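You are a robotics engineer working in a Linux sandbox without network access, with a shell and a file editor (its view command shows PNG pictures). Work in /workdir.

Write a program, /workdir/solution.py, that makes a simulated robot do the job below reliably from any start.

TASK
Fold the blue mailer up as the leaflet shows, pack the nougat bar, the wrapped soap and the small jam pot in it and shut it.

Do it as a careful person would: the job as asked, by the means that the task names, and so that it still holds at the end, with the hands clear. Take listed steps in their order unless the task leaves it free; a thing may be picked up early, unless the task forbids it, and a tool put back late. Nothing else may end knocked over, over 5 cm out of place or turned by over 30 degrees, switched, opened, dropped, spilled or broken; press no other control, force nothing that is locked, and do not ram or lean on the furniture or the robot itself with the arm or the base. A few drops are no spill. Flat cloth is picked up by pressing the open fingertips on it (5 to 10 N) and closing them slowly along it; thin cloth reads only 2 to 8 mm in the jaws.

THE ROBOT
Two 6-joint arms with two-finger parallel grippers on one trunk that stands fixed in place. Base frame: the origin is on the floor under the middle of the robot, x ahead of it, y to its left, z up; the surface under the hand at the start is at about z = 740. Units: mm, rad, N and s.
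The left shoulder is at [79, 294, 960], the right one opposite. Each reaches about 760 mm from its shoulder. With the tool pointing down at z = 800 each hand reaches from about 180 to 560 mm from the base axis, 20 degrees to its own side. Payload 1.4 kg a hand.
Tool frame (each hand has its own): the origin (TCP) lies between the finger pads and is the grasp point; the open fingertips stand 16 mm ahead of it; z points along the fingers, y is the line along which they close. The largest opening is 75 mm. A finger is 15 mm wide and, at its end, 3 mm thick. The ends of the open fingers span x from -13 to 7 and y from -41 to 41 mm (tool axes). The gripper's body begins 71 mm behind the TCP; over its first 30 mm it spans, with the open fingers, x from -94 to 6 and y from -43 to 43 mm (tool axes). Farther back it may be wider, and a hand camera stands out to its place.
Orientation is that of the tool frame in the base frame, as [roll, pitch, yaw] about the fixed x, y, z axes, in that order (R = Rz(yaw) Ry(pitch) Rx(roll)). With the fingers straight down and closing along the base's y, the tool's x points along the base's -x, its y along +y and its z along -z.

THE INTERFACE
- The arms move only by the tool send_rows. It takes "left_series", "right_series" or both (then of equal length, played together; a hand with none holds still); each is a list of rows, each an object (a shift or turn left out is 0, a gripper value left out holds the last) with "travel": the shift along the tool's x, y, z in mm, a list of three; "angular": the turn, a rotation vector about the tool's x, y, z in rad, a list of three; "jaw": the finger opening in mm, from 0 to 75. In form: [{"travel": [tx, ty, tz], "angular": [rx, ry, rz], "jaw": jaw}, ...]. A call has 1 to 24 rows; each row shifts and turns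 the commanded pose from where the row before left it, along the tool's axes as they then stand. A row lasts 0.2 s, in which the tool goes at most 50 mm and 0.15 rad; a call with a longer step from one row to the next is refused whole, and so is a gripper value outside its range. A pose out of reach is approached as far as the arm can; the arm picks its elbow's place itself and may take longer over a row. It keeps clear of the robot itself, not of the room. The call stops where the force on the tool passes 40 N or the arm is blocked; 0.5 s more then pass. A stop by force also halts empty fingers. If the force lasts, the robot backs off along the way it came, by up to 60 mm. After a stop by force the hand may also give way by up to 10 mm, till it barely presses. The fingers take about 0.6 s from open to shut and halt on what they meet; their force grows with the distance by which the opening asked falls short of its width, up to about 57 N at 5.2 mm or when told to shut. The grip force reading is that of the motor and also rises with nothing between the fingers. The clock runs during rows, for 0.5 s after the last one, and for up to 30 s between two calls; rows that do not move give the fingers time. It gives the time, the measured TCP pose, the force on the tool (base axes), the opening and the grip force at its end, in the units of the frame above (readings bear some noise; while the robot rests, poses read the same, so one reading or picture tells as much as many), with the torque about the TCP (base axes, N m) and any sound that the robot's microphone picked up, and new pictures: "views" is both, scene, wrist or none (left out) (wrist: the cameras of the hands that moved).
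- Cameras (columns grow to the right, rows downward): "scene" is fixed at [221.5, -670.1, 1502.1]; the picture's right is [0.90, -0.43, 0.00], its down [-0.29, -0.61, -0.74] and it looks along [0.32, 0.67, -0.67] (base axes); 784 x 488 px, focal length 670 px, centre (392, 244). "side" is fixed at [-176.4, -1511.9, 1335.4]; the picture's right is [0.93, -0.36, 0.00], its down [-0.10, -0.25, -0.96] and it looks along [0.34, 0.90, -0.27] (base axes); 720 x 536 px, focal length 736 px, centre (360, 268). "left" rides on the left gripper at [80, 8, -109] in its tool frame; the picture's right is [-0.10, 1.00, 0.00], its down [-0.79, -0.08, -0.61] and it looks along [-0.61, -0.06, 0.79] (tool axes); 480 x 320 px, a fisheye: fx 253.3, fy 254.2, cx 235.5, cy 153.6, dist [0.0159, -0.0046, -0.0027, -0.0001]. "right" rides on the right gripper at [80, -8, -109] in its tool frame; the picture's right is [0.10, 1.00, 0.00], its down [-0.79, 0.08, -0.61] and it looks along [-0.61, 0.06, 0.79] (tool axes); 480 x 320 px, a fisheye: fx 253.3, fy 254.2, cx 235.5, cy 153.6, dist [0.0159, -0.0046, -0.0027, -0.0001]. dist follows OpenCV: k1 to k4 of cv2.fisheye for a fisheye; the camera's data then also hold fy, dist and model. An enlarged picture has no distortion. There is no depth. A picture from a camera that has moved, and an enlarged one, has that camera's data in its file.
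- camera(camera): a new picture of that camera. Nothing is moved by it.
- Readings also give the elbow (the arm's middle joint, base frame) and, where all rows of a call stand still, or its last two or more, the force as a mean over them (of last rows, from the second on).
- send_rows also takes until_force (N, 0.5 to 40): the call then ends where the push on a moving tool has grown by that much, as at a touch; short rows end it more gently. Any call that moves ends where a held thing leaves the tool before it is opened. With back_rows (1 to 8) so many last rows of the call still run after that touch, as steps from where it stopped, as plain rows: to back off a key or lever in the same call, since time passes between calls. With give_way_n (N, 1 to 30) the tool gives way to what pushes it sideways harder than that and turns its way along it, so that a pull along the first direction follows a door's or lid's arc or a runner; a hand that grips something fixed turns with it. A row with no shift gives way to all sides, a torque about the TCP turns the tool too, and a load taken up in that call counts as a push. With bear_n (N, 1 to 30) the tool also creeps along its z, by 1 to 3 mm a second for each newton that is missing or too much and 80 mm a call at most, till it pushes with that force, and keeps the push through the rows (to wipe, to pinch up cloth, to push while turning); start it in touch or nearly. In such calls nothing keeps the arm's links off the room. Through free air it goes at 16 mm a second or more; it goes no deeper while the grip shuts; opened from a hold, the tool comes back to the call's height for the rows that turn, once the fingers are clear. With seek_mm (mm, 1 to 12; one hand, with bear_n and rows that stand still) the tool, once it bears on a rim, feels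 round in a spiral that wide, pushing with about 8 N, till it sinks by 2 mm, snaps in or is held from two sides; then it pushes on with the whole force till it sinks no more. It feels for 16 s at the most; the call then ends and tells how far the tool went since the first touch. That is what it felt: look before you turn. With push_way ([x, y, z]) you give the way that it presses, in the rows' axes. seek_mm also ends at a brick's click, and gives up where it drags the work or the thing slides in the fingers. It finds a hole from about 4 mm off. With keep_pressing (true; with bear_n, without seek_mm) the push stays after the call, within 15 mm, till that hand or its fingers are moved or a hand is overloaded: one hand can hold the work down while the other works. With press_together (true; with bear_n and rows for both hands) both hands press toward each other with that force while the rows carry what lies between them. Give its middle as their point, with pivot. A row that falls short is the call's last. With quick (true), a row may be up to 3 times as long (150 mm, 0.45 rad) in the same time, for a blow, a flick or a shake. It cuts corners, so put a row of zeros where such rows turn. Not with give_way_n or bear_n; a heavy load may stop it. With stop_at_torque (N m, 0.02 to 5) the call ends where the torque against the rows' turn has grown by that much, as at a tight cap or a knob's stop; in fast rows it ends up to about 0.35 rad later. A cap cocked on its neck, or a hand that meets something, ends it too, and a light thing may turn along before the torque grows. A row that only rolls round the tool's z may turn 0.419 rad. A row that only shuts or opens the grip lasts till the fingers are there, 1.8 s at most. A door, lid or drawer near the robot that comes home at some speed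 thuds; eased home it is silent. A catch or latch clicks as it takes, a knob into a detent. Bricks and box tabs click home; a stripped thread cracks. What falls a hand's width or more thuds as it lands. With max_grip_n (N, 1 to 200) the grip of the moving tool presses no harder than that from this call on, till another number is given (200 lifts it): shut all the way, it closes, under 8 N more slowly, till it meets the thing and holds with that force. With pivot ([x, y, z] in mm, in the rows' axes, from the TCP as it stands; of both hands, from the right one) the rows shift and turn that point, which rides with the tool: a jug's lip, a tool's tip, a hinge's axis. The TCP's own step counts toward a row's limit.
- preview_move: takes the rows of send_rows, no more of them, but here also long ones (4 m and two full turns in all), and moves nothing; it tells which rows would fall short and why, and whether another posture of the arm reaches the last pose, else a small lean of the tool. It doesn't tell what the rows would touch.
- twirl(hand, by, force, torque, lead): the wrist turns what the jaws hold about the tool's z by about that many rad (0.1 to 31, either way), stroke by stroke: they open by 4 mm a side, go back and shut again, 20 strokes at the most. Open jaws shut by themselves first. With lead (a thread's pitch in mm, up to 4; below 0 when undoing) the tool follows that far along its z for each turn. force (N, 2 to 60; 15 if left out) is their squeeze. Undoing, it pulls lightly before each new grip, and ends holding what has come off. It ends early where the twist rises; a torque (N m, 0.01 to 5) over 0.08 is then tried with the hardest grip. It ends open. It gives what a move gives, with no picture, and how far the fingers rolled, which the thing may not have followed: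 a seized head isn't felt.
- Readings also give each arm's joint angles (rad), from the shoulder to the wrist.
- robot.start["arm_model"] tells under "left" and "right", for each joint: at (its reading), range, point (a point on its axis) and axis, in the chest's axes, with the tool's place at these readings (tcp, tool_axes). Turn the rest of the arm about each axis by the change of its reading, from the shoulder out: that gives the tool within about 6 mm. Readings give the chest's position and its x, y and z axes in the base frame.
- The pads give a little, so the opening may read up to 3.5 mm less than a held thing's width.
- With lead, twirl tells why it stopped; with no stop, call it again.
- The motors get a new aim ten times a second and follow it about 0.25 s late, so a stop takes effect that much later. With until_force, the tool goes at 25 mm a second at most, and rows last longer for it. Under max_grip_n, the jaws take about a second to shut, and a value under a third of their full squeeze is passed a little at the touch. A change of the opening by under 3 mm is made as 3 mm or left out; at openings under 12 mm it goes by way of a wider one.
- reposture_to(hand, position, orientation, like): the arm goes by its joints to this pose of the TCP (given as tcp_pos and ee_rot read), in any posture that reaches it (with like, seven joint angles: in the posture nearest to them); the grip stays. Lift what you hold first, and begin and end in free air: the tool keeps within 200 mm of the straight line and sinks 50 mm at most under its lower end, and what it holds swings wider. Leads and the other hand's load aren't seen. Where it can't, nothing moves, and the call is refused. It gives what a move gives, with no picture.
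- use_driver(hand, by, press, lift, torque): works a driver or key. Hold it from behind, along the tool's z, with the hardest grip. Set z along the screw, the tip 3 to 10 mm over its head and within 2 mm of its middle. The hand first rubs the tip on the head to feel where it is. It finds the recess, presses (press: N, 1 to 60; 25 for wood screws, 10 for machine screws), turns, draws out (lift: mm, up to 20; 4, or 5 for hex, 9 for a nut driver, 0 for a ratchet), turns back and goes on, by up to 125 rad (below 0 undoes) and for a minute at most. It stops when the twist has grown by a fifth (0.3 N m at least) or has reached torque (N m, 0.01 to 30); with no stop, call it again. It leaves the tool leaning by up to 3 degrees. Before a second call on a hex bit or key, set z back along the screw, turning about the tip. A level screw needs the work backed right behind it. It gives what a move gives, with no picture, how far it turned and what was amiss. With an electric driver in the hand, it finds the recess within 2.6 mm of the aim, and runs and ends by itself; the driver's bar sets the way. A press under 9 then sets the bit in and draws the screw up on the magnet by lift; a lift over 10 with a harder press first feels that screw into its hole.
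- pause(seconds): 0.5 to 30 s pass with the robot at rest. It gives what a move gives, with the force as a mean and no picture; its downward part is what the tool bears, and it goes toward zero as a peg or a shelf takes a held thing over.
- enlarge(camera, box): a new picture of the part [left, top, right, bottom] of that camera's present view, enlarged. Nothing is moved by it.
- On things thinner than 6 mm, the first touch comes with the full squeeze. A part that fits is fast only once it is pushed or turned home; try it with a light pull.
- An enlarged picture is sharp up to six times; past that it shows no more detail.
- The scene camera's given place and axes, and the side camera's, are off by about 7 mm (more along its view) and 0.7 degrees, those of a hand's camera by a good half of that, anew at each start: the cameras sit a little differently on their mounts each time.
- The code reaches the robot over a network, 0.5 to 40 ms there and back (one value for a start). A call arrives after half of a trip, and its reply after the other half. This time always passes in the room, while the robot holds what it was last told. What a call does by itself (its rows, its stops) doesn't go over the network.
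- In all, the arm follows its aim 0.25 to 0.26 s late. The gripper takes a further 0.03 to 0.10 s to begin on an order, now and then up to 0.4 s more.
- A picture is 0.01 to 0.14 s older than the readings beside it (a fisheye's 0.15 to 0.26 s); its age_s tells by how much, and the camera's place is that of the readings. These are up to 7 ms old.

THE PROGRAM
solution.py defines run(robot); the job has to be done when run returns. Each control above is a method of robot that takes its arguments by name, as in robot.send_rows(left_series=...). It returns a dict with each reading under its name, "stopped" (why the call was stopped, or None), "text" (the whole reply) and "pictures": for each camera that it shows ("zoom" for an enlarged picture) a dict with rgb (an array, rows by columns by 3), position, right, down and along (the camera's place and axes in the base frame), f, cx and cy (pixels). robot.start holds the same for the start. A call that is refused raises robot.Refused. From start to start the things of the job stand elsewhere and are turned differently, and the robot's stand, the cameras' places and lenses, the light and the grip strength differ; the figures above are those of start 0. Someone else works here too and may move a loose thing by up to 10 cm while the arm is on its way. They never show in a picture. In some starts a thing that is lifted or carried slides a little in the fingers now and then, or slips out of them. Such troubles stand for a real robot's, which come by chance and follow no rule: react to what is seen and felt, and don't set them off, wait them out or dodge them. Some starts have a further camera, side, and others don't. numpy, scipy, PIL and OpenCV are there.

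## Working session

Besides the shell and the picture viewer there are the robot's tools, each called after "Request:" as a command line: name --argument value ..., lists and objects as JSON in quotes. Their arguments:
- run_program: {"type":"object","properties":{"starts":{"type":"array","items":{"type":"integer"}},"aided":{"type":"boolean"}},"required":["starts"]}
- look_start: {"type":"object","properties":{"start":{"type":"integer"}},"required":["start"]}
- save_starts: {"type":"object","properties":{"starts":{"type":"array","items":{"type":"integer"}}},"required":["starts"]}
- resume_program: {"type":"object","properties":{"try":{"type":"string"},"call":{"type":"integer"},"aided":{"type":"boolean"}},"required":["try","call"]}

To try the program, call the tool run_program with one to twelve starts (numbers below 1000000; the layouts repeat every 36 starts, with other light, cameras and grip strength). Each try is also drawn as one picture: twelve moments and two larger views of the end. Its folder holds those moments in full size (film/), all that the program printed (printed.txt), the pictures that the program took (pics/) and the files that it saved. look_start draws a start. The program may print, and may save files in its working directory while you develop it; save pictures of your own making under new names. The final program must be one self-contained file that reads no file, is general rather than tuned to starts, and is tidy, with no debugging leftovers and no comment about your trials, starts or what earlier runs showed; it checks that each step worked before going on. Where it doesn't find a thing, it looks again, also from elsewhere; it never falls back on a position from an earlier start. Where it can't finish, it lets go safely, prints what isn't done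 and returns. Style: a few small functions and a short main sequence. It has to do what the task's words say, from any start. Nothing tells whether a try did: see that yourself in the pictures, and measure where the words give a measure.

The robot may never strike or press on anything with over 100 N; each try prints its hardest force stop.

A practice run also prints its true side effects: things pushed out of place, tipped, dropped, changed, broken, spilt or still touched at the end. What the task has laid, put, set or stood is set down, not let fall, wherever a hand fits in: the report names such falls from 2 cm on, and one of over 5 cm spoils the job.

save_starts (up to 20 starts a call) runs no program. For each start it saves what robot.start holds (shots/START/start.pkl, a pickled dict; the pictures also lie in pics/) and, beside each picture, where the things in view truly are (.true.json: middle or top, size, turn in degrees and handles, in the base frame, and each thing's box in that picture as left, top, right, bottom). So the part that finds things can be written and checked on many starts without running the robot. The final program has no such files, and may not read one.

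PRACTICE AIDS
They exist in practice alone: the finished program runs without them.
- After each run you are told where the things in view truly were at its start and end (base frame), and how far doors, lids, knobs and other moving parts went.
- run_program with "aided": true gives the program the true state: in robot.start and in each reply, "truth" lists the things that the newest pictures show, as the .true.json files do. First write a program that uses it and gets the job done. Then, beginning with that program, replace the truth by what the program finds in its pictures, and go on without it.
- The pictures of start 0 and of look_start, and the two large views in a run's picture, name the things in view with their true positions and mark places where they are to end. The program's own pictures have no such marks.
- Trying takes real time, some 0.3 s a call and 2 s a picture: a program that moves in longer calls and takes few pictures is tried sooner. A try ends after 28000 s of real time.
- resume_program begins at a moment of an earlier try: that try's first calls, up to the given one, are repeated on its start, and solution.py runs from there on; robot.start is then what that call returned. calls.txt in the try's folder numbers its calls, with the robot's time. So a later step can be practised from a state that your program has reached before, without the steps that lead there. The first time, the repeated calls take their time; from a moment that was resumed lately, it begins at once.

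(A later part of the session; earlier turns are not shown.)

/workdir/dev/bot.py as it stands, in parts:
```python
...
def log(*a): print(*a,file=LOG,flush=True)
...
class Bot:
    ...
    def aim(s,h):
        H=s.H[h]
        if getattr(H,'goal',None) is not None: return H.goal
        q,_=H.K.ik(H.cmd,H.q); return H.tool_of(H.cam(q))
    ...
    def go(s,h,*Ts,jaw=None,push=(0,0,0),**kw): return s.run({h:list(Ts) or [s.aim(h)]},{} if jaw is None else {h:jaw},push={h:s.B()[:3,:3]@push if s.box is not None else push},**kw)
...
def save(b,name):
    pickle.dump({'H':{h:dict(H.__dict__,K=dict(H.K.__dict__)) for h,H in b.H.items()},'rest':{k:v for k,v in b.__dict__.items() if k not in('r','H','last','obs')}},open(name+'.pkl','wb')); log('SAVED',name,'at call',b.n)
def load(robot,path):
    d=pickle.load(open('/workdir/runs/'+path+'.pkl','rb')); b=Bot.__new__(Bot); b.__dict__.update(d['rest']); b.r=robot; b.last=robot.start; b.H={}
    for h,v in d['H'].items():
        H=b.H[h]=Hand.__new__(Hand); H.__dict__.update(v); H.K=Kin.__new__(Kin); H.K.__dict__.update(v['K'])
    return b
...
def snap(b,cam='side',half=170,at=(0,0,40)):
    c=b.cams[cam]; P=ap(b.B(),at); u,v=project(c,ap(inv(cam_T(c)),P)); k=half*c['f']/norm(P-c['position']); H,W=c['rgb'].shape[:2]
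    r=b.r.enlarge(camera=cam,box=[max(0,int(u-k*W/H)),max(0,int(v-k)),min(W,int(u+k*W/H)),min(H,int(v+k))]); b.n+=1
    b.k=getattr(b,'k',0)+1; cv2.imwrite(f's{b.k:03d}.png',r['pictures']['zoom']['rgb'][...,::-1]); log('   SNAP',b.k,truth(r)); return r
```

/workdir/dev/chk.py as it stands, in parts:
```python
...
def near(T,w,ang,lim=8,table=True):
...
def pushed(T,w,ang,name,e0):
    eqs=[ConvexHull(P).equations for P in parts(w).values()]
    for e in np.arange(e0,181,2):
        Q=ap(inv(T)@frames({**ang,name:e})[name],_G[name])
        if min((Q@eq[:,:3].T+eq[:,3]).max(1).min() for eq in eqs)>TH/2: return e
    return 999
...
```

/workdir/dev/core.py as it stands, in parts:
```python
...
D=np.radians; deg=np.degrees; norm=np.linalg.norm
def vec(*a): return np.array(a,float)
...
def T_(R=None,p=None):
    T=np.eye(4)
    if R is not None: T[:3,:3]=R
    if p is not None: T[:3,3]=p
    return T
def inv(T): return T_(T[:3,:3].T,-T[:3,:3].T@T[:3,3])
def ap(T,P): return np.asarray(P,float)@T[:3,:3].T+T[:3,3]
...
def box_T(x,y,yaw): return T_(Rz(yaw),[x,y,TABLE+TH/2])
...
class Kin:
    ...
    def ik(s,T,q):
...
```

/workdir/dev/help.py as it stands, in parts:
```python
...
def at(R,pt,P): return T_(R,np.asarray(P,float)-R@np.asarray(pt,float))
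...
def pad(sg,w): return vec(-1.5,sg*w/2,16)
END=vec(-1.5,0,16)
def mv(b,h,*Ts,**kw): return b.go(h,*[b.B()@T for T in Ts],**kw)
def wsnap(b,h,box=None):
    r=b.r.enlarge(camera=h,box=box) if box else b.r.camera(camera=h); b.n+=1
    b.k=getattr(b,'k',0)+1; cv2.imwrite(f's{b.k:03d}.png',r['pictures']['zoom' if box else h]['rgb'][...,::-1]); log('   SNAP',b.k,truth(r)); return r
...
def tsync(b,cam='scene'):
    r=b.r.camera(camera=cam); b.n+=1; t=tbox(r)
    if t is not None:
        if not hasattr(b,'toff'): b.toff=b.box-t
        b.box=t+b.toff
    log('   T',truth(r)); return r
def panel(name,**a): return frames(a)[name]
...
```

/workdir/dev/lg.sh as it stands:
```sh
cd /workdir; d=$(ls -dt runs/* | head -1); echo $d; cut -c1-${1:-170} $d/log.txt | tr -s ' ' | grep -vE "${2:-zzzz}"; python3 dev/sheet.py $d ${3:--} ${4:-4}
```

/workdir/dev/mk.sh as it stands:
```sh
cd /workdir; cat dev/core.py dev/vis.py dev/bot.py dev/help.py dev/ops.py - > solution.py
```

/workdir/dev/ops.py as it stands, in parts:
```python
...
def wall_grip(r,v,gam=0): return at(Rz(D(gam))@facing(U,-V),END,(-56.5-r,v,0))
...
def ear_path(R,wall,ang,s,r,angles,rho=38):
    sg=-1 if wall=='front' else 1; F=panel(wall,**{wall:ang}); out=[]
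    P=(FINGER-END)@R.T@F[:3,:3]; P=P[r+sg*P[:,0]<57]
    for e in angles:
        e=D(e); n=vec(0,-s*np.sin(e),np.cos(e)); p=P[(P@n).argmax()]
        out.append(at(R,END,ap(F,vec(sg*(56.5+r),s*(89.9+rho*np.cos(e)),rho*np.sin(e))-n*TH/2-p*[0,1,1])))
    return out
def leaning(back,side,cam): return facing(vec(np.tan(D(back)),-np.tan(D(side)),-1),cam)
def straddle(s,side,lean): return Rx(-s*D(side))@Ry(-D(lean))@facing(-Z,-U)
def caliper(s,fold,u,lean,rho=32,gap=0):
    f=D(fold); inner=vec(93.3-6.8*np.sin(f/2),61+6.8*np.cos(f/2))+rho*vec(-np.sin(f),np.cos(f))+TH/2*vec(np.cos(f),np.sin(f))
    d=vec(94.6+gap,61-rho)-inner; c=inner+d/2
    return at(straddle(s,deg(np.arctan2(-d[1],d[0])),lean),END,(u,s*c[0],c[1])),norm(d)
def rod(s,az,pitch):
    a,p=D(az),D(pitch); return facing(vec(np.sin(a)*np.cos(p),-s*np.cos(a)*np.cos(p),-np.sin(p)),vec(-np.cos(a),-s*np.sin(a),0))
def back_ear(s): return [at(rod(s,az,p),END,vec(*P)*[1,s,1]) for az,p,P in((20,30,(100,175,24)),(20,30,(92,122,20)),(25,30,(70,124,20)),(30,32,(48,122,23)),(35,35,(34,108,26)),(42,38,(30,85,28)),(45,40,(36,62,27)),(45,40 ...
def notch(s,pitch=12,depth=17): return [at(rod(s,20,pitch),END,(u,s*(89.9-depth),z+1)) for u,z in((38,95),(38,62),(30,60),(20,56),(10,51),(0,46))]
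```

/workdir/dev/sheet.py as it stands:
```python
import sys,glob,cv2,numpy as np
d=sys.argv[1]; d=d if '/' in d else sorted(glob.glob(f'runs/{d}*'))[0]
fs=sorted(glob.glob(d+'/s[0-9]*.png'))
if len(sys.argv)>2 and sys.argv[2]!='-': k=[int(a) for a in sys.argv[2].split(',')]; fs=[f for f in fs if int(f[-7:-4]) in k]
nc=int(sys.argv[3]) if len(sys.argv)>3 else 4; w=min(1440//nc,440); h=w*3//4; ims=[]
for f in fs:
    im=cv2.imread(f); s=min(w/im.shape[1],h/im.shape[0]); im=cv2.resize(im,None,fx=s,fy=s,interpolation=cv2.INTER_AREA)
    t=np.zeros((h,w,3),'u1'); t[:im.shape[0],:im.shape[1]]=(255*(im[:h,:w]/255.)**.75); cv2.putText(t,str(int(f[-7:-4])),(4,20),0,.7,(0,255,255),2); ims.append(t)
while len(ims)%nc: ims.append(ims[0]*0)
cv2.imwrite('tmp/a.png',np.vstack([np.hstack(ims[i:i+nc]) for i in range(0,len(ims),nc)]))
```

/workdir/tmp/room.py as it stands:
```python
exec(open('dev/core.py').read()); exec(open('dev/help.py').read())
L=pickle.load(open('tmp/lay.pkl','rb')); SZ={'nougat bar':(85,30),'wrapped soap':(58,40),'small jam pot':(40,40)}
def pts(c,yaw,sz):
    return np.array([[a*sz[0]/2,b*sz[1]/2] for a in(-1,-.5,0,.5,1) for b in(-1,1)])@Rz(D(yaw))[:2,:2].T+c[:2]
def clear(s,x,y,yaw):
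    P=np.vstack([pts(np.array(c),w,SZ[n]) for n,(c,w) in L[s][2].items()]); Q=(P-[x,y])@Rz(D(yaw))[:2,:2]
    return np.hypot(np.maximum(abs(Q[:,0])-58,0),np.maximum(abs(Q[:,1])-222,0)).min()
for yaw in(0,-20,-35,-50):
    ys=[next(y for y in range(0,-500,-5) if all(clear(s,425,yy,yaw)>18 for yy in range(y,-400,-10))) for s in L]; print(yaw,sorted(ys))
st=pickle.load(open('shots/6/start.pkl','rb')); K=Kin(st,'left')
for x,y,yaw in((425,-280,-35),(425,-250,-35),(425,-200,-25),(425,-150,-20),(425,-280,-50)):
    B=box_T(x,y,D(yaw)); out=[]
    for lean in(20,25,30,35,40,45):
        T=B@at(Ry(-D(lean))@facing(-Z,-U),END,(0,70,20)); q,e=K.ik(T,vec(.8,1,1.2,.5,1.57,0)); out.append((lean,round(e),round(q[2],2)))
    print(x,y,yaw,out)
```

```bash
cd /workdir; cat >> dev/chk.py <<'E'
def margin(h,Ts):
    K=KS[h]; d=Ts[0][:2,3]-K.pt[0][:2]; q=vec(-np.arctan2(d[1],d[0]),1,1.2,.5,1.57,0); worst=(9,0)
    for T in Ts:
        q,e=K.ik(T,q); m=np.minimum(q-K.lim[:,0],K.lim[:,1]-q); worst=min(worst,(m.min()-e/100,m.argmin()+1))
    return f'{worst[0]:5.2f}q{worst[1]}'
E
python3 - <<'E'
exec(open('/workdir/dev/chk.py').read())
ch=lambda s,sd,ln:[at(straddle(s,sd,ln),END,(-12,s*v,z)) for v,z in((150,85),(205,10),(240,10))]
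es=[90,168,90,45,0,-25]
ops={'Lnotch':('left',notch(1)),'Lback':('left',back_ear(1)),'Lfront':('left',ear_path(leaning(10,40,V),'front',90,1,35,es)),
'Rback':('right',back_ear(-1)[::-1]),'Rf10,40':('right',ear_path(leaning(10,-40,-V),'front',90,-1,35,es)),'Rf10,20':('right',ear_path(leaning(10,-20,-V),'front',90,-1,35,es)),
'Rch45,15':('right',ch(-1,45,15)),'Rch45,30':('right',ch(-1,45,30)),'Rch35,30':('right',ch(-1,35,30)),'Rwall':('right',[panel('front',front=90)@wall_grip(33,-55,25)])}
print(' '*16,*[f'{k:8}' for k in ops])
for x in(385,410):
  for y in(-280,-230,-180):
    for yaw in(5,-5,-15,-25):
        B=box_T(x,y,D(yaw)); print(f'{x} {y} {yaw:4}   ',*[margin(h,[B@T for T in Ts])+' ' for h,Ts in ops.values()])
E
python3 - <<'E'
import re
s=open('/workdir/tmp/room.py').read().split('for yaw in(0')[0]; import os; os.chdir('/workdir'); exec(s)
for yaw in(5,-5,-15,-25):
    print(yaw,sorted(next(y for y in range(0,-500,-5) if all(clear(s,max(385,L[s][0][0]-70) if np.ndim(L[s][0]) else 395,yy,yaw)>18 for yy in range(y,-400,-10))) for s in L))
E
```

```text
                 Lnotch   Lback    Lfront   Rback    Rf10,40  Rf10,20  Rch45,15 Rch45,30 Rch35,30 Rwall   
385 -280    5     0.36q4   0.32q6   1.10q2  -0.66q4  -0.83q6  -0.27q6  -0.16q4   0.37q4   0.65q4   0.09q6 
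385 -280   -5     0.48q4   0.47q6   1.09q2  -0.09q4  -0.45q6   0.07q6   0.29q4   0.63q5   0.75q5   0.30q6 
385 -280  -15     0.67q4   0.59q2   1.05q2   0.43q4  -0.05q6   0.29q6   0.53q4   0.63q5   0.74q3   0.53q6 
385 -280  -25     0.58q5  -4.34q2   0.92q6   0.44q3   0.20q6   0.30q3   0.72q5   0.57q3   0.52q3   0.55q3 
385 -230    5     0.23q4   0.36q6   1.15q3  -0.60q4  -0.47q6   0.05q6   0.24q4   0.62q4   0.75q5   0.28q6 
385 -230   -5     0.38q4   0.52q6   1.16q5   0.38q4  -0.07q6   0.27q6   0.51q4   0.63q5   0.75q5   0.51q6 
385 -230  -15     0.58q4   0.66q6   1.03q5   0.48q3   0.19q6   0.34q3   0.72q5   0.61q3   0.56q3   0.59q3 
385 -230  -25     0.51q5   0.35q5   0.84q6   0.32q3   0.18q3   0.25q3   0.67q3   0.37q3   0.35q3   0.51q3 
385 -180    5     0.12q4   0.41q6   0.94q3   0.29q4  -0.07q6   0.26q6   0.46q4   0.63q5   0.75q5   0.48q6 
385 -180   -5     0.29q4   0.57q6   0.97q3   0.49q5   0.19q6   0.40q3   0.71q4   0.62q5   0.63q3   0.66q3 
385 -180  -15     0.52q4   0.63q5   0.99q5   0.39q3   0.25q3   0.31q3   0.72q5   0.43q3   0.41q3   0.58q3 
385 -180  -25     0.44q5   0.23q3   0.74q6   0.23q3   0.09q3   0.25q3   0.49q3   0.19q3   0.21q3   0.52q3 
410 -280    5     0.42q4   0.35q6   1.05q2  -0.58q3  -0.72q6  -0.18q6  -1.01q4   0.35q4   0.64q4   0.12q6 
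410 -280   -5     0.56q4   0.50q6   1.03q2  -0.08q3  -0.32q6   0.11q6   0.26q4   0.62q5   0.75q5   0.33q6 
410 -280  -15     0.70q6  -4.46q2   0.98q2   0.42q4   0.04q6   0.33q6   0.54q4   0.62q5   0.76q5   0.55q6 
410 -280  -25     0.44q2  -4.42q2   0.70q3   0.49q5   0.28q6   0.39q3   0.72q5   0.60q3   0.57q3   0.65q3 
410 -230    5     0.30q4   0.39q6   1.21q2  -0.27q3  -0.37q6   0.08q6   0.18q4   0.62q4   0.75q5   0.29q6 
410 -230   -5     0.45q4   0.54q6   1.13q5   0.33q4   0.02q6   0.30q6   0.49q4   0.62q5   0.76q5   0.51q6 
410 -230  -15     0.66q4   0.62q2   1.01q5   0.49q5   0.25q6   0.43q3   0.72q5   0.62q5   0.62q3   0.70q3 
410 -230  -25     0.49q5  -4.11q2   0.80q6   0.41q3   0.26q3   0.34q3   0.72q5   0.41q3   0.41q3   0.62q3 
410 -180    5     0.20q4   0.44q6   1.01q3   0.15q4  -0.00q6   0.27q6   0.42q4   0.62q5   0.76q5   0.47q6 
410 -180   -5     0.38q4   0.59q6   1.06q3   0.49q5   0.23q6   0.49q6   0.70q4   0.62q5   0.71q3   0.71q6 
410 -180  -15     0.59q5   0.62q5   0.95q6   0.49q5   0.34q3   0.40q3   0.72q5   0.49q3   0.48q3   0.69q3 
410 -180  -25     0.42q5   0.08q3   0.71q6   0.32q3   0.18q3   0.35q3   0.56q3   0.25q3   0.27q3   0.62q3 
5 [-295, -290, -285, -245, -245, -240, -220, -220, -215, -210, -205, -180, -175, -165, -165, -160, -150, -145, -130, -120, -120, -115, -105, -105, -100, -100, -65, -65, -60, -50, -45, -35, -35, -15, 0, 0]
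-5 [-295, -290, -285, -250, -245, -235, -230, -220, -215, -210, -210, -205, -185, -175, -175, -165, -160, -150, -145, -145, -140, -140, -125, -120, -105, -100, -95, -95, -95, -75, -70, -65, -60, -60, -40, -30]
-15 [-295, -290, -290, -250, -250, -250, -235, -215, -215, -215, -210, -205, -175, -170, -170, -170, -155, -150, -145, -140, -140, -130, -130, -130, -125, -95, -95, -95, -90, -80, -75, -70, -65, -65, -35, -35]
-25 [-300, -285, -265, -245, -240, -220, -215, -210, -205, -200, -190, -180, -180, -170, -170, -145, -140, -140, -135, -135, -135, -125, -120, -100, -100, -100, -100, -100, -95, -75, -75, -65, -50, -40, -25, -20]
```

```bash
cd /workdir; sed -i '/^def back_ear/d' dev/ops.py; cat >> dev/ops.py <<'E'
def back_ear(s,wall,r=26):
    way=((25,32,-22,172),(25,32,-16,124),(28,32,2,127),(35,35,20,122),(50,42,35,106),(65,48,39,86),(75,52,30,64),(80,52,18,55),(80,52,10,52))
    return [at(rod(s,az,p),END,ap(panel('back',back=wall),(56.5+r,s*v,n))) for az,p,n,v in way]
E
python3 - <<'E'
exec(open('/workdir/dev/chk.py').read())
for bw,true in((90,90),(64,64),(64,58),(64,70)):
  e=0; print(bw,true)
  for T in back_ear(1,bw):
    A=dict(front=90,back=true,fearL=88,bearR=88,fearR=88); e=pushed(T,0,A,'bearL',e); print('  ',ap(T,END),e,{k:v for k,v in near(T,0,dict(A,bearL=e),7).items() if k not in('f+:bearL','f-:bearL')})
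e=0
for T in ear_path(leaning(10,20,V),'front',90,1,35,[-25,0,30,60,90,120,150,168]):
    A=dict(front=90,back=90,bearL=88); e=pushed(T,0,A,'fearL',e); print('  ',ap(T,END),e,{k:v for k,v in near(T,0,dict(A,fearL=e),7).items() if k not in('f+:fearL','f-:fearL')})
es=[90,168,90,45,0,-25]; ch=lambda s,sd,ln:[at(straddle(s,sd,ln),END,(-12,s*v,z)) for v,z in((150,85),(205,10),(240,10))]
for W in((385,-285,-12),(407,-285,-12),(407,-285,-8),(407,-260,-12)):
    B=box_T(W[0],W[1],D(W[2])); print(W,*[margin(h,[B@T for T in Ts]) for h,Ts in(('left',back_ear(1,64)[::-1]),('left',notch(1)),('right',back_ear(-1,90)[::-1]),('right',ear_path(leaning(10,-20,-V),'front',90,-1,35,es)),('right',ch(-1,45,20)))])
E
```

```text
90 90
   [ 78.5 172.   26. ] 0 {}
   [ 72.5 124.   26. ] 6 {}
   [ 54.5 127.   26. ] 22 {}
   [ 36.5 122.   26. ] 46 {}
   [ 21.5 106.   26. ] 78 {}
   [17.5 86.  26. ] 108 {'f+:fearL': -4, 'g+:fearL': 1, 'f-:fearL': 3, 'g-:fearL': 6}
   [26.5 64.  26. ] 140 {'body:front': -2, 'body:fearL': -4}
   [38.5 55.  26. ] 160 {'body:front': 6, 'body:fearL': -3}
   [46.5 52.  26. ] 172 {'f+:back': 6, 'f-:back': 4, 'body:fearL': -3, 'body:wingL': 2}
64 64
   [ 87.7 172.   13.7] 0 {}
   [ 82.3 124.   16.4] 14 {}
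   [ 66.1 127.   24.2] 28 {}
   [ 49.9 122.   32.1] 48 {}
   [ 36.4 106.   38.7] 78 {}
   [32.8 86.  40.5] 106 {}
   [40.9 64.  36.5] 140 {'body:fearL': 4}
   [51.7 55.  31.3] 160 {'body:fearL': 3}
   [58.9 52.  27.8] 170 {'f+:back': 6, 'f-:back': 5, 'body:fearL': 3}
64 58
   [ 87.7 172.   13.7] 0 {}
   [ 82.3 124.   16.4] 18 {}
   [ 66.1 127.   24.2] 32 {}
   [ 49.9 122.   32.1] 50 {}
   [ 36.4 106.   38.7] 78 {}
   [32.8 86.  40.5] 106 {}
   [40.9 64.  36.5] 136 {'body:fearL': 4}
   [51.7 55.  31.3] 154 {'body:fearL': 3}
   [58.9 52.  27.8] 166 {'body:fearL': 3}
64 70
   [ 87.7 172.   13.7] 0 {}
   [ 82.3 124.   16.4] 10 {}
   [ 66.1 127.   24.2] 26 {}
   [ 49.9 122.   32.1] 46 {}
   [ 36.4 106.   38.7] 76 {}
   [32.8 86.  40.5] 108 {}
   [40.9 64.  36.5] 142 {'body:fearL': 4}
   [51.7 55.  31.3] 162 {'body:fearL': 3}
   [58.9 52.  27.8] 174 {'f+:back': 4, 'f-:back': 3, 'body:fearL': 3}
   [-76.6 109.2  35. ] 0 {}
   [-61.1 121.8  35. ] 0 {}
   [-40.3 134.3  35. ] 0 {}
   [-25.9 120.9  35. ] 0 {}
   [-20.2 102.   35. ] 0 {}
   [-15.8  82.9  35. ] 0 {}
   [-29.3  68.5  35. ] 0 {}
   [-40.2  63.9  35. ] 0 {'f-:front': 2}
(385, -285, -12) -0.03q6  0.62q4  0.41q3  0.20q6  0.56q4
(407, -285, -12)  0.01q6  0.67q6  0.50q3  0.25q6  0.57q4
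(407, -285, -8) -0.13q6  0.61q4  0.42q4  0.16q6  0.46q4
(407, -260, -12)  0.04q6  0.64q4  0.46q3  0.34q6  0.68q4
```

```bash
cd /workdir; python3 - <<'E'
s=open('dev/ops.py').read(); s=s[:s.index('def back_ear')]
s+='''def back_ear(s,wall,az,pitch,r):
    way=((0,-22,172),(0,-16,124),(.05,2,127),(.2,20,122),(.5,34,106),(.75,37,86),(.9,29,64),(1,18,55),(1,11,52))
    return [at(rod(s,25+k*(az-25),32+k*(pitch-32)),END,ap(panel('back',back=wall),(56.5+r,s*v,n))) for k,n,v in way]
def chain(b,h,s,u=-12,lean=20):
    R=straddle(s,45,lean); tip=lambda v,z,w=0,R=R:at(R,pad(-s,w),(u,s*v,z))
    mv(b,h,tip(198,35),tip(180,62),tip(150,85),step=25)
    T,w=caliper(s,75,u,lean); R=T[:3,:3]
    mv(b,h,tip(120,86,w,R),tip(95,84,w,R),T,jaw=w,step=20)
'''
open('dev/ops.py','w').write(s)
E
sh dev/mk.sh <<'E'
def run(robot):
    b=load(robot,'030_start1/ears'); tsync(b)
    G=inv(b.B())@b.aim('right'); N=vec(395,-280,D(-12)); b.go('left',T_(None,[-40,80,60])@b.aim('left'))
    b.go('right',*[box_T(*(b.box+(N-b.box)*k))@G for k in(.25,.5,.75,1)],step=20); b.box=N; tsync(b); log(b.box)
    b.G=inv(b.B())@b.aim('right'); mv(b,'right',b.G,push=-10*Z)
    P=back_ear(1,64,46,40,24)
    mv(b,'left',T_(None,[-30,40,90])@P[0],P[0],P[1],jaw=0)
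    mv(b,'left',*P[2:],step=15); snap(b)
    N=notch(1)
    mv(b,'left',P[-3],T_(None,[-10,10,70])@P[-3],T_(None,[0,10,10])@N[0],N[0]); snap(b); save(b,'ears')
    mv(b,'left',N[1],step=12,push=-6*Z); snap(b)
    mv(b,'left',*N[2:4],step=6,push=-8*Z); snap(b)
    mv(b,'left',*N[4:],step=6,push=-8*Z); snap(b)
    mv(b,'left',T_(None,[0,0,.5])@N[-1],push=-18*Z); snap(b)
    mv(b,'right',b.G,jaw=40); mv(b,'right',b.G@T_(None,[0,0,-50]),T_(None,[0,-60,40])@b.G@T_(None,[0,0,-50])); snap(b); snap(b,'scene'); wsnap(b,'left'); save(b,'notch')
E
```

```text
(no output)
```

Request:
resume_program --try "030_start1" --call 108 --aided true

```text
start 1: the program ran to its end; ended at 193 s after 24 calls; force stops 0; side effects: gift mailer left front ear is still touched; gift mailer left back ear is still touched; picture: runs/033_start1/film.png
truly, at the start (base frame, mm): blue mailer middle [357.0, -116.0, 741.0], turned -90.0 degrees; nougat bar middle [606.0, 113.0, 748.0], turned 103.0 degrees; blue mailer inside top [361.0, -116.0, 743.0], turned -90.0 degrees; wrapped soap middle [484.0, 109.0, 750.0], turned -23.0 degrees; small jam pot middle [332.0, 160.0, 755.0], turned -97.0 degrees; blue mailer front wall middle [270.0, -116.0, 741.0], turned to 0.0 degrees (shut 90.0, open 0.0); blue mailer right front ear middle [271.0, -231.0, 741.0], turned to -0.0 degrees (shut 90.0, open 0.0); blue mailer right outer wall middle [356.0, -240.0, 741.0], turned to -0.0 degrees (shut 90.0, open 0.0); blue mailer left front ear middle [272.0, -1.0, 741.0], turned to -0.0 degrees (shut 90.0, open 0.0); blue mailer back wall middle [444.0, -117.0, 741.0], turned to -0.0 degrees (shut 90.0, open 0.0); blue mailer left outer wall middle [358.0, 8.0, 741.0],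 turned to -0.0 degrees (shut 90.0, open 0.0); blue mailer right wall top middle [356.0, -274.0, 741.0], turned to 0.0 degrees (shut 90.0, open 0.0); blue mailer right back ear middle [442.0, -232.0, 741.0], turned to 0.0 degrees (shut 90.0, open 0.0); blue mailer left wall top middle [358.0, 42.0, 741.0], turned to 0.0 degrees (shut 90.0, open 0.0); blue mailer right inner wall middle [356.0, -307.0, 741.0], turned to 0.0 degrees (shut 90.0, open 0.0); blue mailer left back ear middle [443.0, -2.0, 741.0], turned to 0.0 degrees (shut 90.0, open 0.0)
truly, at the end (base frame, mm): blue mailer middle [396.0, -278.0, 741.0], turned -101.0 degrees; nougat bar middle [606.0, 113.0, 748.0], turned 103.0 degrees; blue mailer inside top [400.0, -278.0, 743.0], turned -101.0 degrees; wrapped soap middle [482.0, 110.0, 750.0], turned -23.0 degrees; small jam pot middle [332.0, 160.0, 755.0], turned -97.0 degrees; blue mailer left front ear middle [382.0, -182.0, 771.0], turned to 86.5 degrees (shut 90.0, open 0.0); blue mailer left back ear middle [443.0, -197.0, 770.0], turned to 93.2 degrees (shut 90.0, open 0.0); blue mailer left outer wall middle [420.0, -156.0, 742.0], turned to 0.6 degrees (shut 90.0, open 0.0); blue mailer left lid wing middle [468.0, -185.0, 858.0], turned to 0.0 degrees (shut 90.0, open 0.0); blue mailer left wall top middle [426.0, -123.0, 742.0], turned to 1.2 degrees (shut 90.0, open 0.0); blue mailer front wall middle [340.0, -267.0, 772.0], turned to 90.0 degrees (shut 90.0, open 0.0); blue mailer back wall middle [450.0, -288.0, 772.0], turned to 92.3 degrees (shut 90.0, open 0.0); blue mailer right front ear middle [316.0, -379.0, 771.0], turned to -3.3 degrees (shut 90.0, open 0.0); blue mailer left inner wall middle [433.0, -90.0, 744.0], turned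 to 1.3 degrees (shut 90.0, open 0.0); blue mailer lid middle [448.0, -288.0, 857.0], turned to -1.6 degrees (shut 90.0, open 0.0); blue mailer right lid wing middle [428.0, -390.0, 858.0], turned to 0.2 degrees (shut 90.0, open 0.0)
truly, parts that move: blue mailer front wall turns from 90 (shut) to 0 (open) degrees: 0 at the start, 0 to 90.1 on the way, 90 at the end; blue mailer right front ear turns from 90 (shut) to 0 (open) degrees: -0 at the start, -3.3 to -0 on the way, -3.3 at the end; blue mailer right outer wall turns from 90 (shut) to 0 (open) degrees: -0 at the start, -0 to 0.9 on the way, 0.8 at the end; blue mailer left front ear turns from 90 (shut) to 0 (open) degrees: -0 at the start, -0 to 87.2 on the way, 86.5 at the end; blue mailer back wall turns from 90 (shut) to 0 (open) degrees: -0 at the start, -0 to 92.4 on the way, 92.3 at the end; blue mailer left outer wall turns from 90 (shut) to 0 (open) degrees: -0 at the start, -0 to 0.6 on the way, 0.6 at the end; blue mailer right wall top turns from 90 (shut) to 0 (open) degrees: 0 at the start, 0 to 0 on the way, 0 at the end; blue mailer right back ear turns from 90 (shut) to 0 (open) degrees: 0 at the start, -1.4 to 0 on the way, -1.3 at the end
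```

```bash
cd /workdir; sh dev/lg.sh 210 SNAP
```

```text
runs/033_start1
 T rfe=-3 fw=90 low=1 lfe=87 lwt=1 l=-2 rbe=-1 blue m[435.0, -182.0, 741.0] yaw-117.0 tilt0
110 l 170.8 to [-10.8 172.1 152.1] err [1.7 0.1 1.5] F [ 7.8 0.9 -0.2] w 0.0 | rfe=-3 fw=90 rbe=-1 bw=64 lfe=87 liw=1 lwt=1 blue m[435.0, -182.0, 741.0] yaw-117.0 tilt0
111 r 172.9 to [ -30.8 -178.2 33.6] err [ 2. 2. -0.3] F [-3.6 0.5 1.7] w 2.4 | rfe=-3 fw=90 row=1 rbe=-1 bw=64 lfe=87 l=-2 liw=1 blue m[395.0, -276.0, 743.0] yaw-101.0 tilt1
 T rfe=-3 fw=90 row=1 rbe=-1 bw=64 lfe=87 l=-2 liw=1 blue m[395.0, -276.0, 743.0] yaw-101.0 tilt1
[ 397.2 -274.8 -0.2]
113 r 173.9 to [-58.1 -62.7 33.6] err [ 2.7 0.7 -1.4] F [-0.3 3. 16.6] w 2.4 | rfe=-3 fw=90 row=1 rbe=-1 bw=64 lfe=87 l=-2 liw=1 blue m[395.0, -276.0, 743.0] yaw-101.0 tilt1
115 l 180.1 to [ 80. 123.4 15.8] err [ 7.2 -2.1 6.2] F [-3.2 0.6 0.3] w 0.0 | lbe=2 rfe=-3 fw=90 low=1 lwt=1 row=1 liw=1 lfe=87 bw=64 blue m[395.0, -277.0, 742.0] yaw-101.0 tilt0
116 l 183.0 to [56.1 50.9 27.6] err [ 5. -1.4 4.4] F [-7.4 4.8 1.9] w 0.0 | lbe=169 rfe=-3 fw=90 bw=56 lfe=87 low=1 row=1 l=-2 lwt=1 blue m[396.0, -278.0, 742.0] yaw-101.0 tilt0
118 l 185.7 to [36.6 72.4 97.2] err [ 4.3 -1.7 4.7] F [-7.4 3.4 3.8] w 0.0 | rfe=-3 fw=90 lbe=86 row=1 lfe=87 low=1 l=-2 bw=56 lwt=1 blue m[396.0, -278.0, 742.0] yaw-101.0 tilt0
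SAVED ears at call 119
120 l 186.9 to [36.6 72.4 64.2] err [ 0.9 -1.1 -1.1] F [-5.3 1.9 7.9] w 0.0 | lbe=91 rfe=-3 fw=90 lfe=87 low=1 row=1 bw=60 lwt=1 l=-2 blue m[396.0, -278.0, 741.0] yaw-101.0 tilt0
122 l 188.3 to [18.6 72.4 58.3] err [-1.1 -2. -2. ] F [-0.4 -1.3 5.6] w 0.0 | lbe=92 rfe=-3 lfe=87 fw=90 low=1 row=1 lwt=1 bw=79 l=-2 blue m[396.0, -278.0, 741.0] yaw-101.0 tilt0
124 l 189.7 to [-1.4 72.4 48.3] err [ 3.5 -1.7 -1.7] F [ 2.6 -2. 6.4] w 0.0 | lfe=87 lbe=94 rfe=-3 low=1 fw=90 lwt=1 row=1 bw=92 liw=1 blue m[396.0, -278.0, 741.0] yaw-101.0 tilt0
126 l 190.7 to [-1.4 72.4 48.8] err [ 1.1 0.2 -9. ] F [-2.3 -0.1 20. ] w 0.0 | lfe=86 lbe=93 rfe=-3 low=1 fw=90 lwt=1 row=1 bw=92 liw=1 blue m[396.0, -278.0, 741.0] yaw-101.0 tilt0
128 r 191.7 to [-58.1 -62.7 33.6] err [ 0.8 -0.4 -2.1] F [-1.4 0. 0.3] w 40.3 | lfe=87 lbe=93 rfe=-3 low=1 fw=90 lwt=1 row=1 bw=92 liw=1 blue m[396.0, -278.0, 742.0] yaw-101.0 tilt0
129 r 193.0 to [ -58. -143.9 118.9] err [-0.4 -0.6 -0.8] F [-3.9 2.8 0.1] w 40.3 | lfe=86 lbe=93 low=1 lwt=1 fw=90 bw=92 rfe=-3 liw=1 l=-2 blue m[396.0, -278.0, 741.0] yaw-101.0 tilt0
SAVED notch at call 132
```

View /workdir/tmp/a.png

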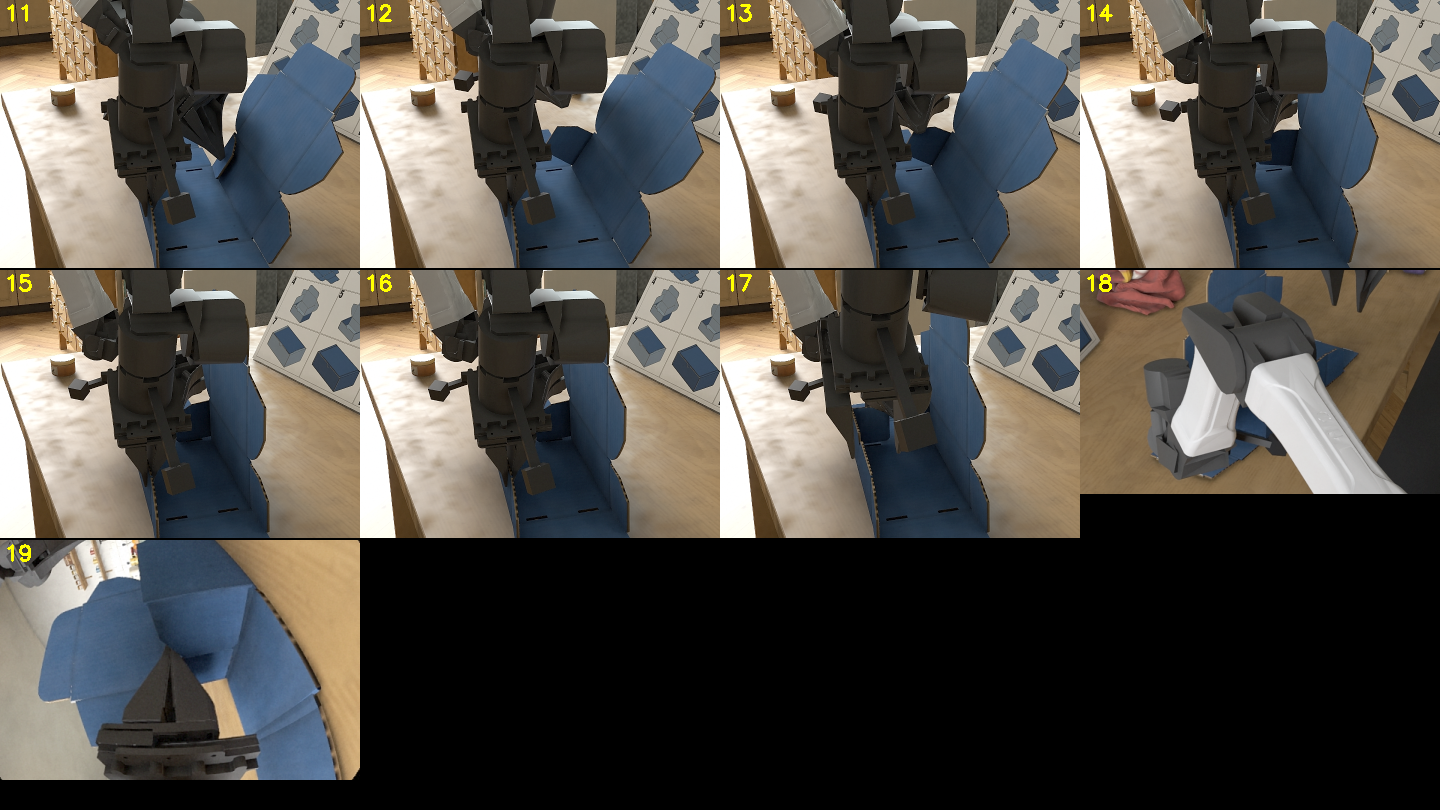

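```bash
cd /workdir
cat >> dev/ops.py <<'E'
def lift_edge(b,h,s):
    tip=lambda v,z,side=12,w=60:at(straddle(s,side,0),pad(s,w),(0,s*v,z-TH/2))
    mv(b,h,tip(234,60),tip(234,8),jaw=60); mv(b,h,tip(232,0),push=-3*Z,step=4); mv(b,h,tip(215,0),push=-2*Z,step=5); snap(b)
    mv(b,h,tip(214,10,14),tip(208,25,22),step=4); snap(b)
    mv(b,h,tip(192,50,32),tip(165,75,35),step=12); snap(b)
    mv(b,h,tip(200,45,35),tip(250,30,40),tip(290,30,40)); snap(b)
E
sh dev/mk.sh <<'E'
def run(robot):
    b=load(robot,'033_start1/notch'); tsync(b); h='right'; s=-1
    P=back_ear(s,91,80,56,30)
    mv(b,h,T_(None,[-30,-40,90])@P[0],P[0],P[1],jaw=0)
    mv(b,h,*P[2:],step=15); snap(b)
    F=ear_path(leaning(10,-20,-V),'front',90,s,35,[-25,0,20,40,60,80,100,120,135,150,160,168])
    mv(b,h,P[-3],T_(None,[-10,0,70])@P[-3],T_(None,[0,-10,70])@F[0],F[0])
    mv(b,h,*F[1:],step=15); snap(b)
    mv(b,h,F[-4],T_(None,[0,0,70])@F[-4]); tsync(b); save(b,'ears')
    lift_edge(b,h,s); save(b,'lifted')
E
```

```text
(no output)
```

Request:
resume_program --try "033_start1" --call 132 --aided true

```text
start 1: the program ran to its end; ended at 226 s after 20 calls; force stops 0; side effects: gift mailer left front ear is still touched; gift mailer left back ear is still touched; picture: runs/034_start1/film.png
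truly, at the start (base frame, mm): blue mailer middle [357.0, -116.0, 741.0], turned -90.0 degrees; nougat bar middle [606.0, 113.0, 748.0], turned 103.0 degrees; blue mailer inside top [361.0, -116.0, 743.0], turned -90.0 degrees; wrapped soap middle [484.0, 109.0, 750.0], turned -23.0 degrees; small jam pot middle [332.0, 160.0, 755.0], turned -97.0 degrees; blue mailer front wall middle [270.0, -116.0, 741.0], turned to 0.0 degrees (shut 90.0, open 0.0); blue mailer right front ear middle [271.0, -231.0, 741.0], turned to -0.0 degrees (shut 90.0, open 0.0); blue mailer right outer wall middle [356.0, -240.0, 741.0], turned to -0.0 degrees (shut 90.0, open 0.0); blue mailer left front ear middle [272.0, -1.0, 741.0], turned to -0.0 degrees (shut 90.0, open 0.0); blue mailer back wall middle [444.0, -117.0, 741.0], turned to -0.0 degrees (shut 90.0, open 0.0); blue mailer left outer wall middle [358.0, 8.0, 741.0], turned to -0.0 degrees (shut 90.0, open 0.0); blue mailer right wall top middle [356.0, -274.0, 741.0], turned to 0.0 degrees (shut 90.0, open 0.0); blue mailer right back ear middle [442.0, -232.0, 741.0], turned to 0.0 degrees (shut 90.0, open 0.0); blue mailer left wall top middle [358.0, 42.0, 741.0], turned to 0.0 degrees (shut 90.0, open 0.0); blue mailer right inner wall middle [356.0, -307.0, 741.0], turned to 0.0 degrees (shut 90.0, open 0.0); blue mailer left back ear middle [443.0, -2.0, 741.0], turned to 0.0 degrees (shut 90.0, open 0.0)
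truly, at the end (base frame, mm): blue mailer middle [397.0, -278.0, 742.0], turned -100.0 degrees; nougat bar middle [606.0, 113.0, 748.0], turned 103.0 degrees; blue mailer inside top [401.0, -279.0, 743.0], turned -100.0 degrees; wrapped soap middle [482.0, 110.0, 750.0], turned -23.0 degrees; small jam pot middle [332.0, 160.0, 755.0], turned -97.0 degrees; blue mailer left front ear middle [383.0, -182.0, 771.0], turned to 84.8 degrees (shut 90.0, open 0.0); blue mailer left back ear middle [443.0, -196.0, 770.0], turned to 92.0 degrees (shut 90.0, open 0.0); blue mailer left outer wall middle [419.0, -156.0, 742.0], turned to 0.6 degrees (shut 90.0, open 0.0); blue mailer right inner wall middle [363.0, -466.0, 742.0], turned to 0.1 degrees (shut 90.0, open 0.0); blue mailer left wall top middle [426.0, -123.0, 742.0], turned to 1.2 degrees (shut 90.0, open 0.0); blue mailer left lid wing middle [469.0, -185.0, 858.0], turned to 0.0 degrees (shut 90.0, open 0.0); blue mailer front wall middle [342.0, -268.0, 772.0], turned to 90.3 degrees (shut 90.0, open 0.0); blue mailer back wall middle [451.0, -288.0, 772.0], turned to 92.4 degrees (shut 90.0, open 0.0); blue mailer right wall top middle [369.0, -434.0, 742.0], turned to -0.1 degrees (shut 90.0, open 0.0); blue mailer left inner wall middle [432.0, -90.0, 744.0], turned to 1.3 degrees (shut 90.0, open 0.0); blue mailer lid middle [450.0, -288.0, 857.0], turned to -2.6 degrees (shut 90.0, open 0.0)
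truly, parts that move: blue mailer front wall turns from 90 (shut) to 0 (open) degrees: 0 at the start, 0 to 90.3 on the way, 90.3 at the end; blue mailer right front ear turns from 90 (shut) to 0 (open) degrees: -0 at the start, -3.3 to 165.1 on the way, 83.9 at the end; blue mailer right outer wall turns from 90 (shut) to 0 (open) degrees: -0 at the start, -0 to 2.8 on the way, 0 at the end; blue mailer left front ear turns from 90 (shut) to 0 (open) degrees: -0 at the start, -0 to 87.2 on the way, 84.8 at the end; blue mailer back wall turns from 90 (shut) to 0 (open) degrees: -0 at the start, -0 to 92.4 on the way, 92.4 at the end; blue mailer left outer wall turns from 90 (shut) to 0 (open) degrees: -0 at the start, -0 to 0.6 on the way, 0.6 at the end; blue mailer right wall top turns from 90 (shut) to 0 (open) degrees: 0 at the start, -0.1 to 6.4 on the way, -0.1 at the end; blue mailer right back ear turns from 90 (shut) to 0 (open) degrees: 0 at the start, -1.4 to 162.9 on the way, 83.1 at the end
```

```bash
cd /workdir; sh dev/lg.sh 210 zzz - 3
```

```text
runs/034_start1
 T lfe=86 lbe=93 low=1 lwt=1 fw=90 bw=92 rfe=-3 liw=1 l=-2 blue m[396.0, -278.0, 741.0] yaw-101.0 tilt0
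134 r 198.2 to [ 70.6 -123.4 31.5] err [ 0.2 -1.6 -2.4] F [ 3.7 -4.2 -2.5] w 0.0 | rbe=2 lfe=86 lbe=93 low=1 row=1 lwt=1 fw=90 blue m[396.0, -278.0, 742.0] yaw-101.0 tilt0
135 r 201.8 to [ 44.7 -50.5 31.1] err [-3. -1.1 -2.5] F [-3.1 -1.3 1.2] w 0.0 | rbe=163 lfe=86 lbe=93 bw=92 low=1 row=1 lwt=1 l=-2 fw=90 blue m[396.0, -278.0, 742.0] yaw-101.0 tilt0
 SNAP 20 rbe=163 lfe=86 lbe=93 bw=92 low=1 row=1 lwt=1 l=-2 fw=90 blue m[396.0, -278.0, 742.0] yaw-101.0 tilt0
138 r 209.0 to [ -76.5 -110.6 35.8] err [ 0.2 0. -0.3] F [-0.2 1. 2.4] w 0.0 | rfe=-3 lfe=86 lbe=93 low=1 lwt=1 row=1 fw=90 bw=92 rbe=83 blue m[396.0, -278.0, 742.0] yaw-101.0 tilt0
139 r 212.4 to [-40.2 -65.3 35.8] err [ 5.6 -2.3 -1. ] F [ 3.1 -1.1 -0.5] w 0.0 | rfe=165 lfe=85 lbe=92 low=1 fw=90 rbe=83 lwt=1 bw=92 blue m[397.0, -278.0, 741.0] yaw-100.0 tilt0
 SNAP 21 rfe=165 lfe=85 lbe=92 low=1 fw=90 rbe=83 lwt=1 bw=92 blue m[397.0, -278.0, 741.0] yaw-100.0 tilt0
141 r 213.6 to [-21.5 -76.2 105.8] err [-1.5 -1.4 -2.9] F [-3.2 0.3 -1.6] w 0.0 | lfe=85 lbe=92 low=1 lwt=1 rfe=85 fw=90 bw=92 rbe=83 l=-2 blue m[397.0, -278.0, 742.0] yaw-100.0 tilt0
 T lfe=85 lbe=92 low=1 lwt=1 rfe=84 fw=90 bw=92 rbe=83 l=-2 blue m[397.0, -278.0, 742.0] yaw-100.0 tilt0
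SAVED ears at call 142
143 r 217.4 to [ -1.5 -204.7 14.2] err [ 1. 0.1 -1. ] F [-2.9 1.9 3. ] w 60.5 | lfe=85 lbe=92 low=1 lwt=1 fw=90 bw=92 liw=1 blue m[397.0, -278.0, 741.0] yaw-100.0 tilt0
144 r 218.6 to [ -1.5 -202.7 6.2] err [ 1.7 -1.4 0.9] F [ 4.5 -2.6 11.4] w 60.2 | lfe=85 lbe=92 low=1 lwt=1 fw=90 bw=92 liw=1 blue m[397.0, -278.0, 742.0] yaw-100.0 tilt0
145 r 219.9 to [ -1.5 -185.7 6.2] err [ 1.3 -14.8 -0.5] F [ 1.8 -5.5 8. ] w 60.7 | lfe=85 lbe=92 low=1 lwt=1 fw=90 bw=92 liw=1 blue m[397.0, -278.0, 741.0] yaw-100.0 tilt0
 SNAP 22 lfe=85 lbe=92 low=1 lwt=1 fw=90 bw=92 liw=1 blue m[397.0, -278.0, 741.0] yaw-100.0 tilt0
147 r 222.1 to [ -1.5 -180.2 36.2] err [ 1.3 -9. -3.5] F [-5.6 0.5 1. ] w 60.7 | riw=6 lfe=85 lbe=92 rwt=6 low=1 row=3 lwt=1 fw=90 bw=92 rbe=83 blue m[397.0, -278.0, 742.0] yaw-100.0 tilt0
 SNAP 23 riw=6 lfe=85 lbe=92 rwt=6 low=1 row=3 lwt=1 fw=90 bw=92 rbe=83 blue m[397.0, -278.0, 742.0] yaw-100.0 tilt0
149 r 224.1 to [ -1.5 -140.4 92.2] err [ 0.2 -0.7 -2.4] F [ 0.1 -0.2 -2.5] w 60.5 | lfe=85 lbe=92 low=1 rlw=-2 lwt=1 rfe=84 rbe=83 fw=90 blue m[397.0, -278.0, 742.0] yaw-100.0 tilt0
 SNAP 24 lfe=85 lbe=92 low=1 rlw=-2 lwt=1 rfe=84 rbe=83 fw=90 blue m[397.0, -278.0, 742.0] yaw-100.0 tilt0
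 unreachable right [ 351.3 -529.6 801.5] 4.2 [-0.8 1.2 0.9 1.5 1. -0.8]
 unreachable right [ 347.7 -549.3 801.5] 38.2 [-0.9 1.3 0.7 1.5 1.1 -0.8]
 TEXT ['right hand out of reach, approached as far as the arm can: row 6 (row 6: joint 4 at its end (1 is at the shoulder); short by 20.0 mm and 0.0 rad)']
151 r 226.2 to [ -1.5 -267. 49.3] err [ 0.1 19.6 -2.7] F [-7.5 5.1 1.6] w 60.5 | lfe=85 lbe=92 low=1 lwt=1 fw=90 bw=92 liw=1 l=-3 blue m[397.0, -278.0, 741.0] yaw-100.0 tilt0
 SNAP 25 lfe=85 lbe=92 low=1 lwt=1 fw=90 bw=92 liw=1 l=-3 blue m[397.0, -278.0, 742.0] yaw-100.0 tilt0
SAVED lifted at call 152
```

View /workdir/tmp/a.png

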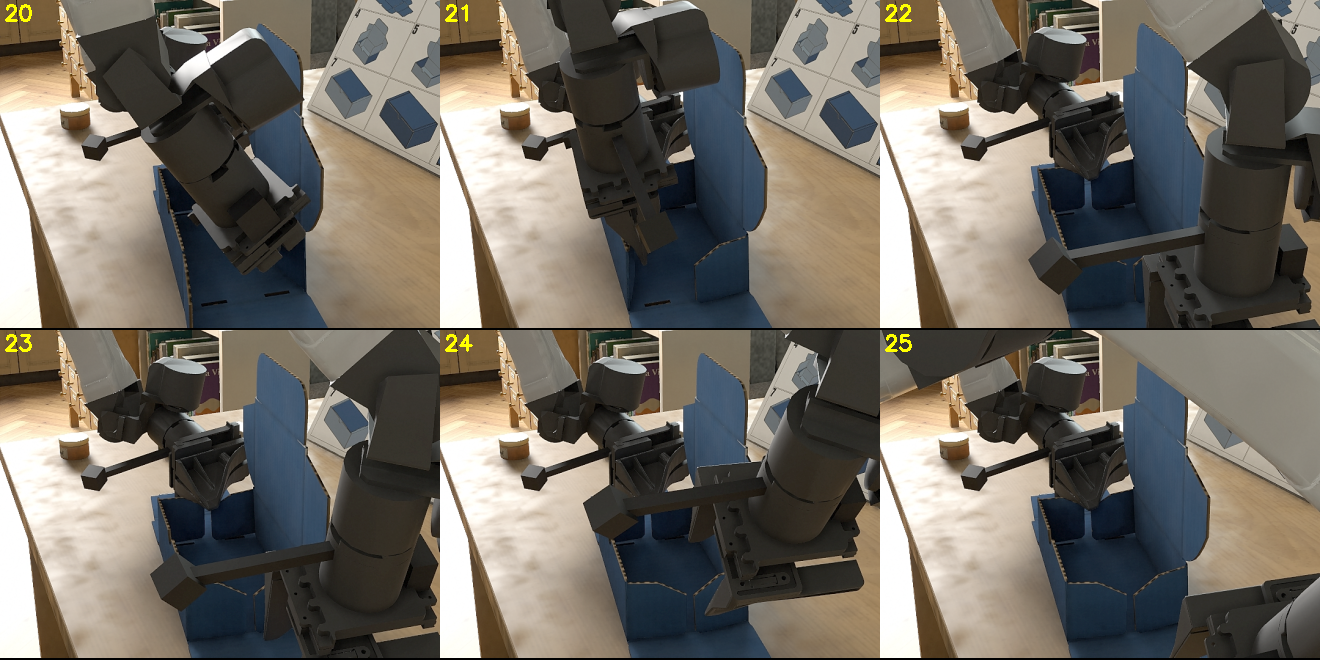

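```bash
cd /workdir
sed -i 's/(1,18,55),(1,11,52))/(1,18,55),(1,10,52),(1,5,52))/' dev/ops.py
sh dev/mk.sh <<'E'
def run(robot):
    b=load(robot,'033_start1/notch'); tsync(b); h='right'; s=-1; N=inv(b.B())@b.aim('left')
    P=back_ear(s,91,80,56,30)
    mv(b,h,T_(None,[-30,-40,90])@P[0],P[0],P[1],jaw=0)
    mv(b,h,*P[2:],step=20); snap(b)
    F=ear_path(leaning(10,-20,-V),'front',90,s,35,[-25,0,30,60,90,120,145,165,182])
    mv(b,h,P[-4],T_(None,[-10,0,60])@P[-4],T_(None,[0,-10,50])@F[0],F[0])
    mv(b,h,*F[1:],step=20); snap(b)
    mv(b,h,F[-3],T_(None,[0,0,70])@F[-3]); tsync(b); save(b,'ears')
    u=-12; lean=20; R=straddle(s,45,lean); tip=lambda v,z,w=0,R=R:at(R,pad(-s,w),(u,s*v,z))
    mv(b,h,tip(200,130),tip(240,60),tip(240,8))
    for d in(6,10,14,18):
        mv(b,'left',T_(None,[0,d,0])@N,push=-18*Z,step=2); snap(b)
    mv(b,h,tip(205,8),step=15); mv(b,'left',N,push=-18*Z,step=4); snap(b)
    chain(b,h,s); snap(b); save(b,'roll')
    for fs in((90,105,120),(135,150),(165,180)):
        Ts,ws=zip(*[caliper(s,f,u,lean) for f in fs]); mv(b,h,*Ts,jaw=ws); snap(b)
    mv(b,h,T_(None,[0,0,-1.5])@Ts[-1],jaw=0); snap(b); wsnap(b,h); save(b,'click')
E
```

```text
(no output)
```

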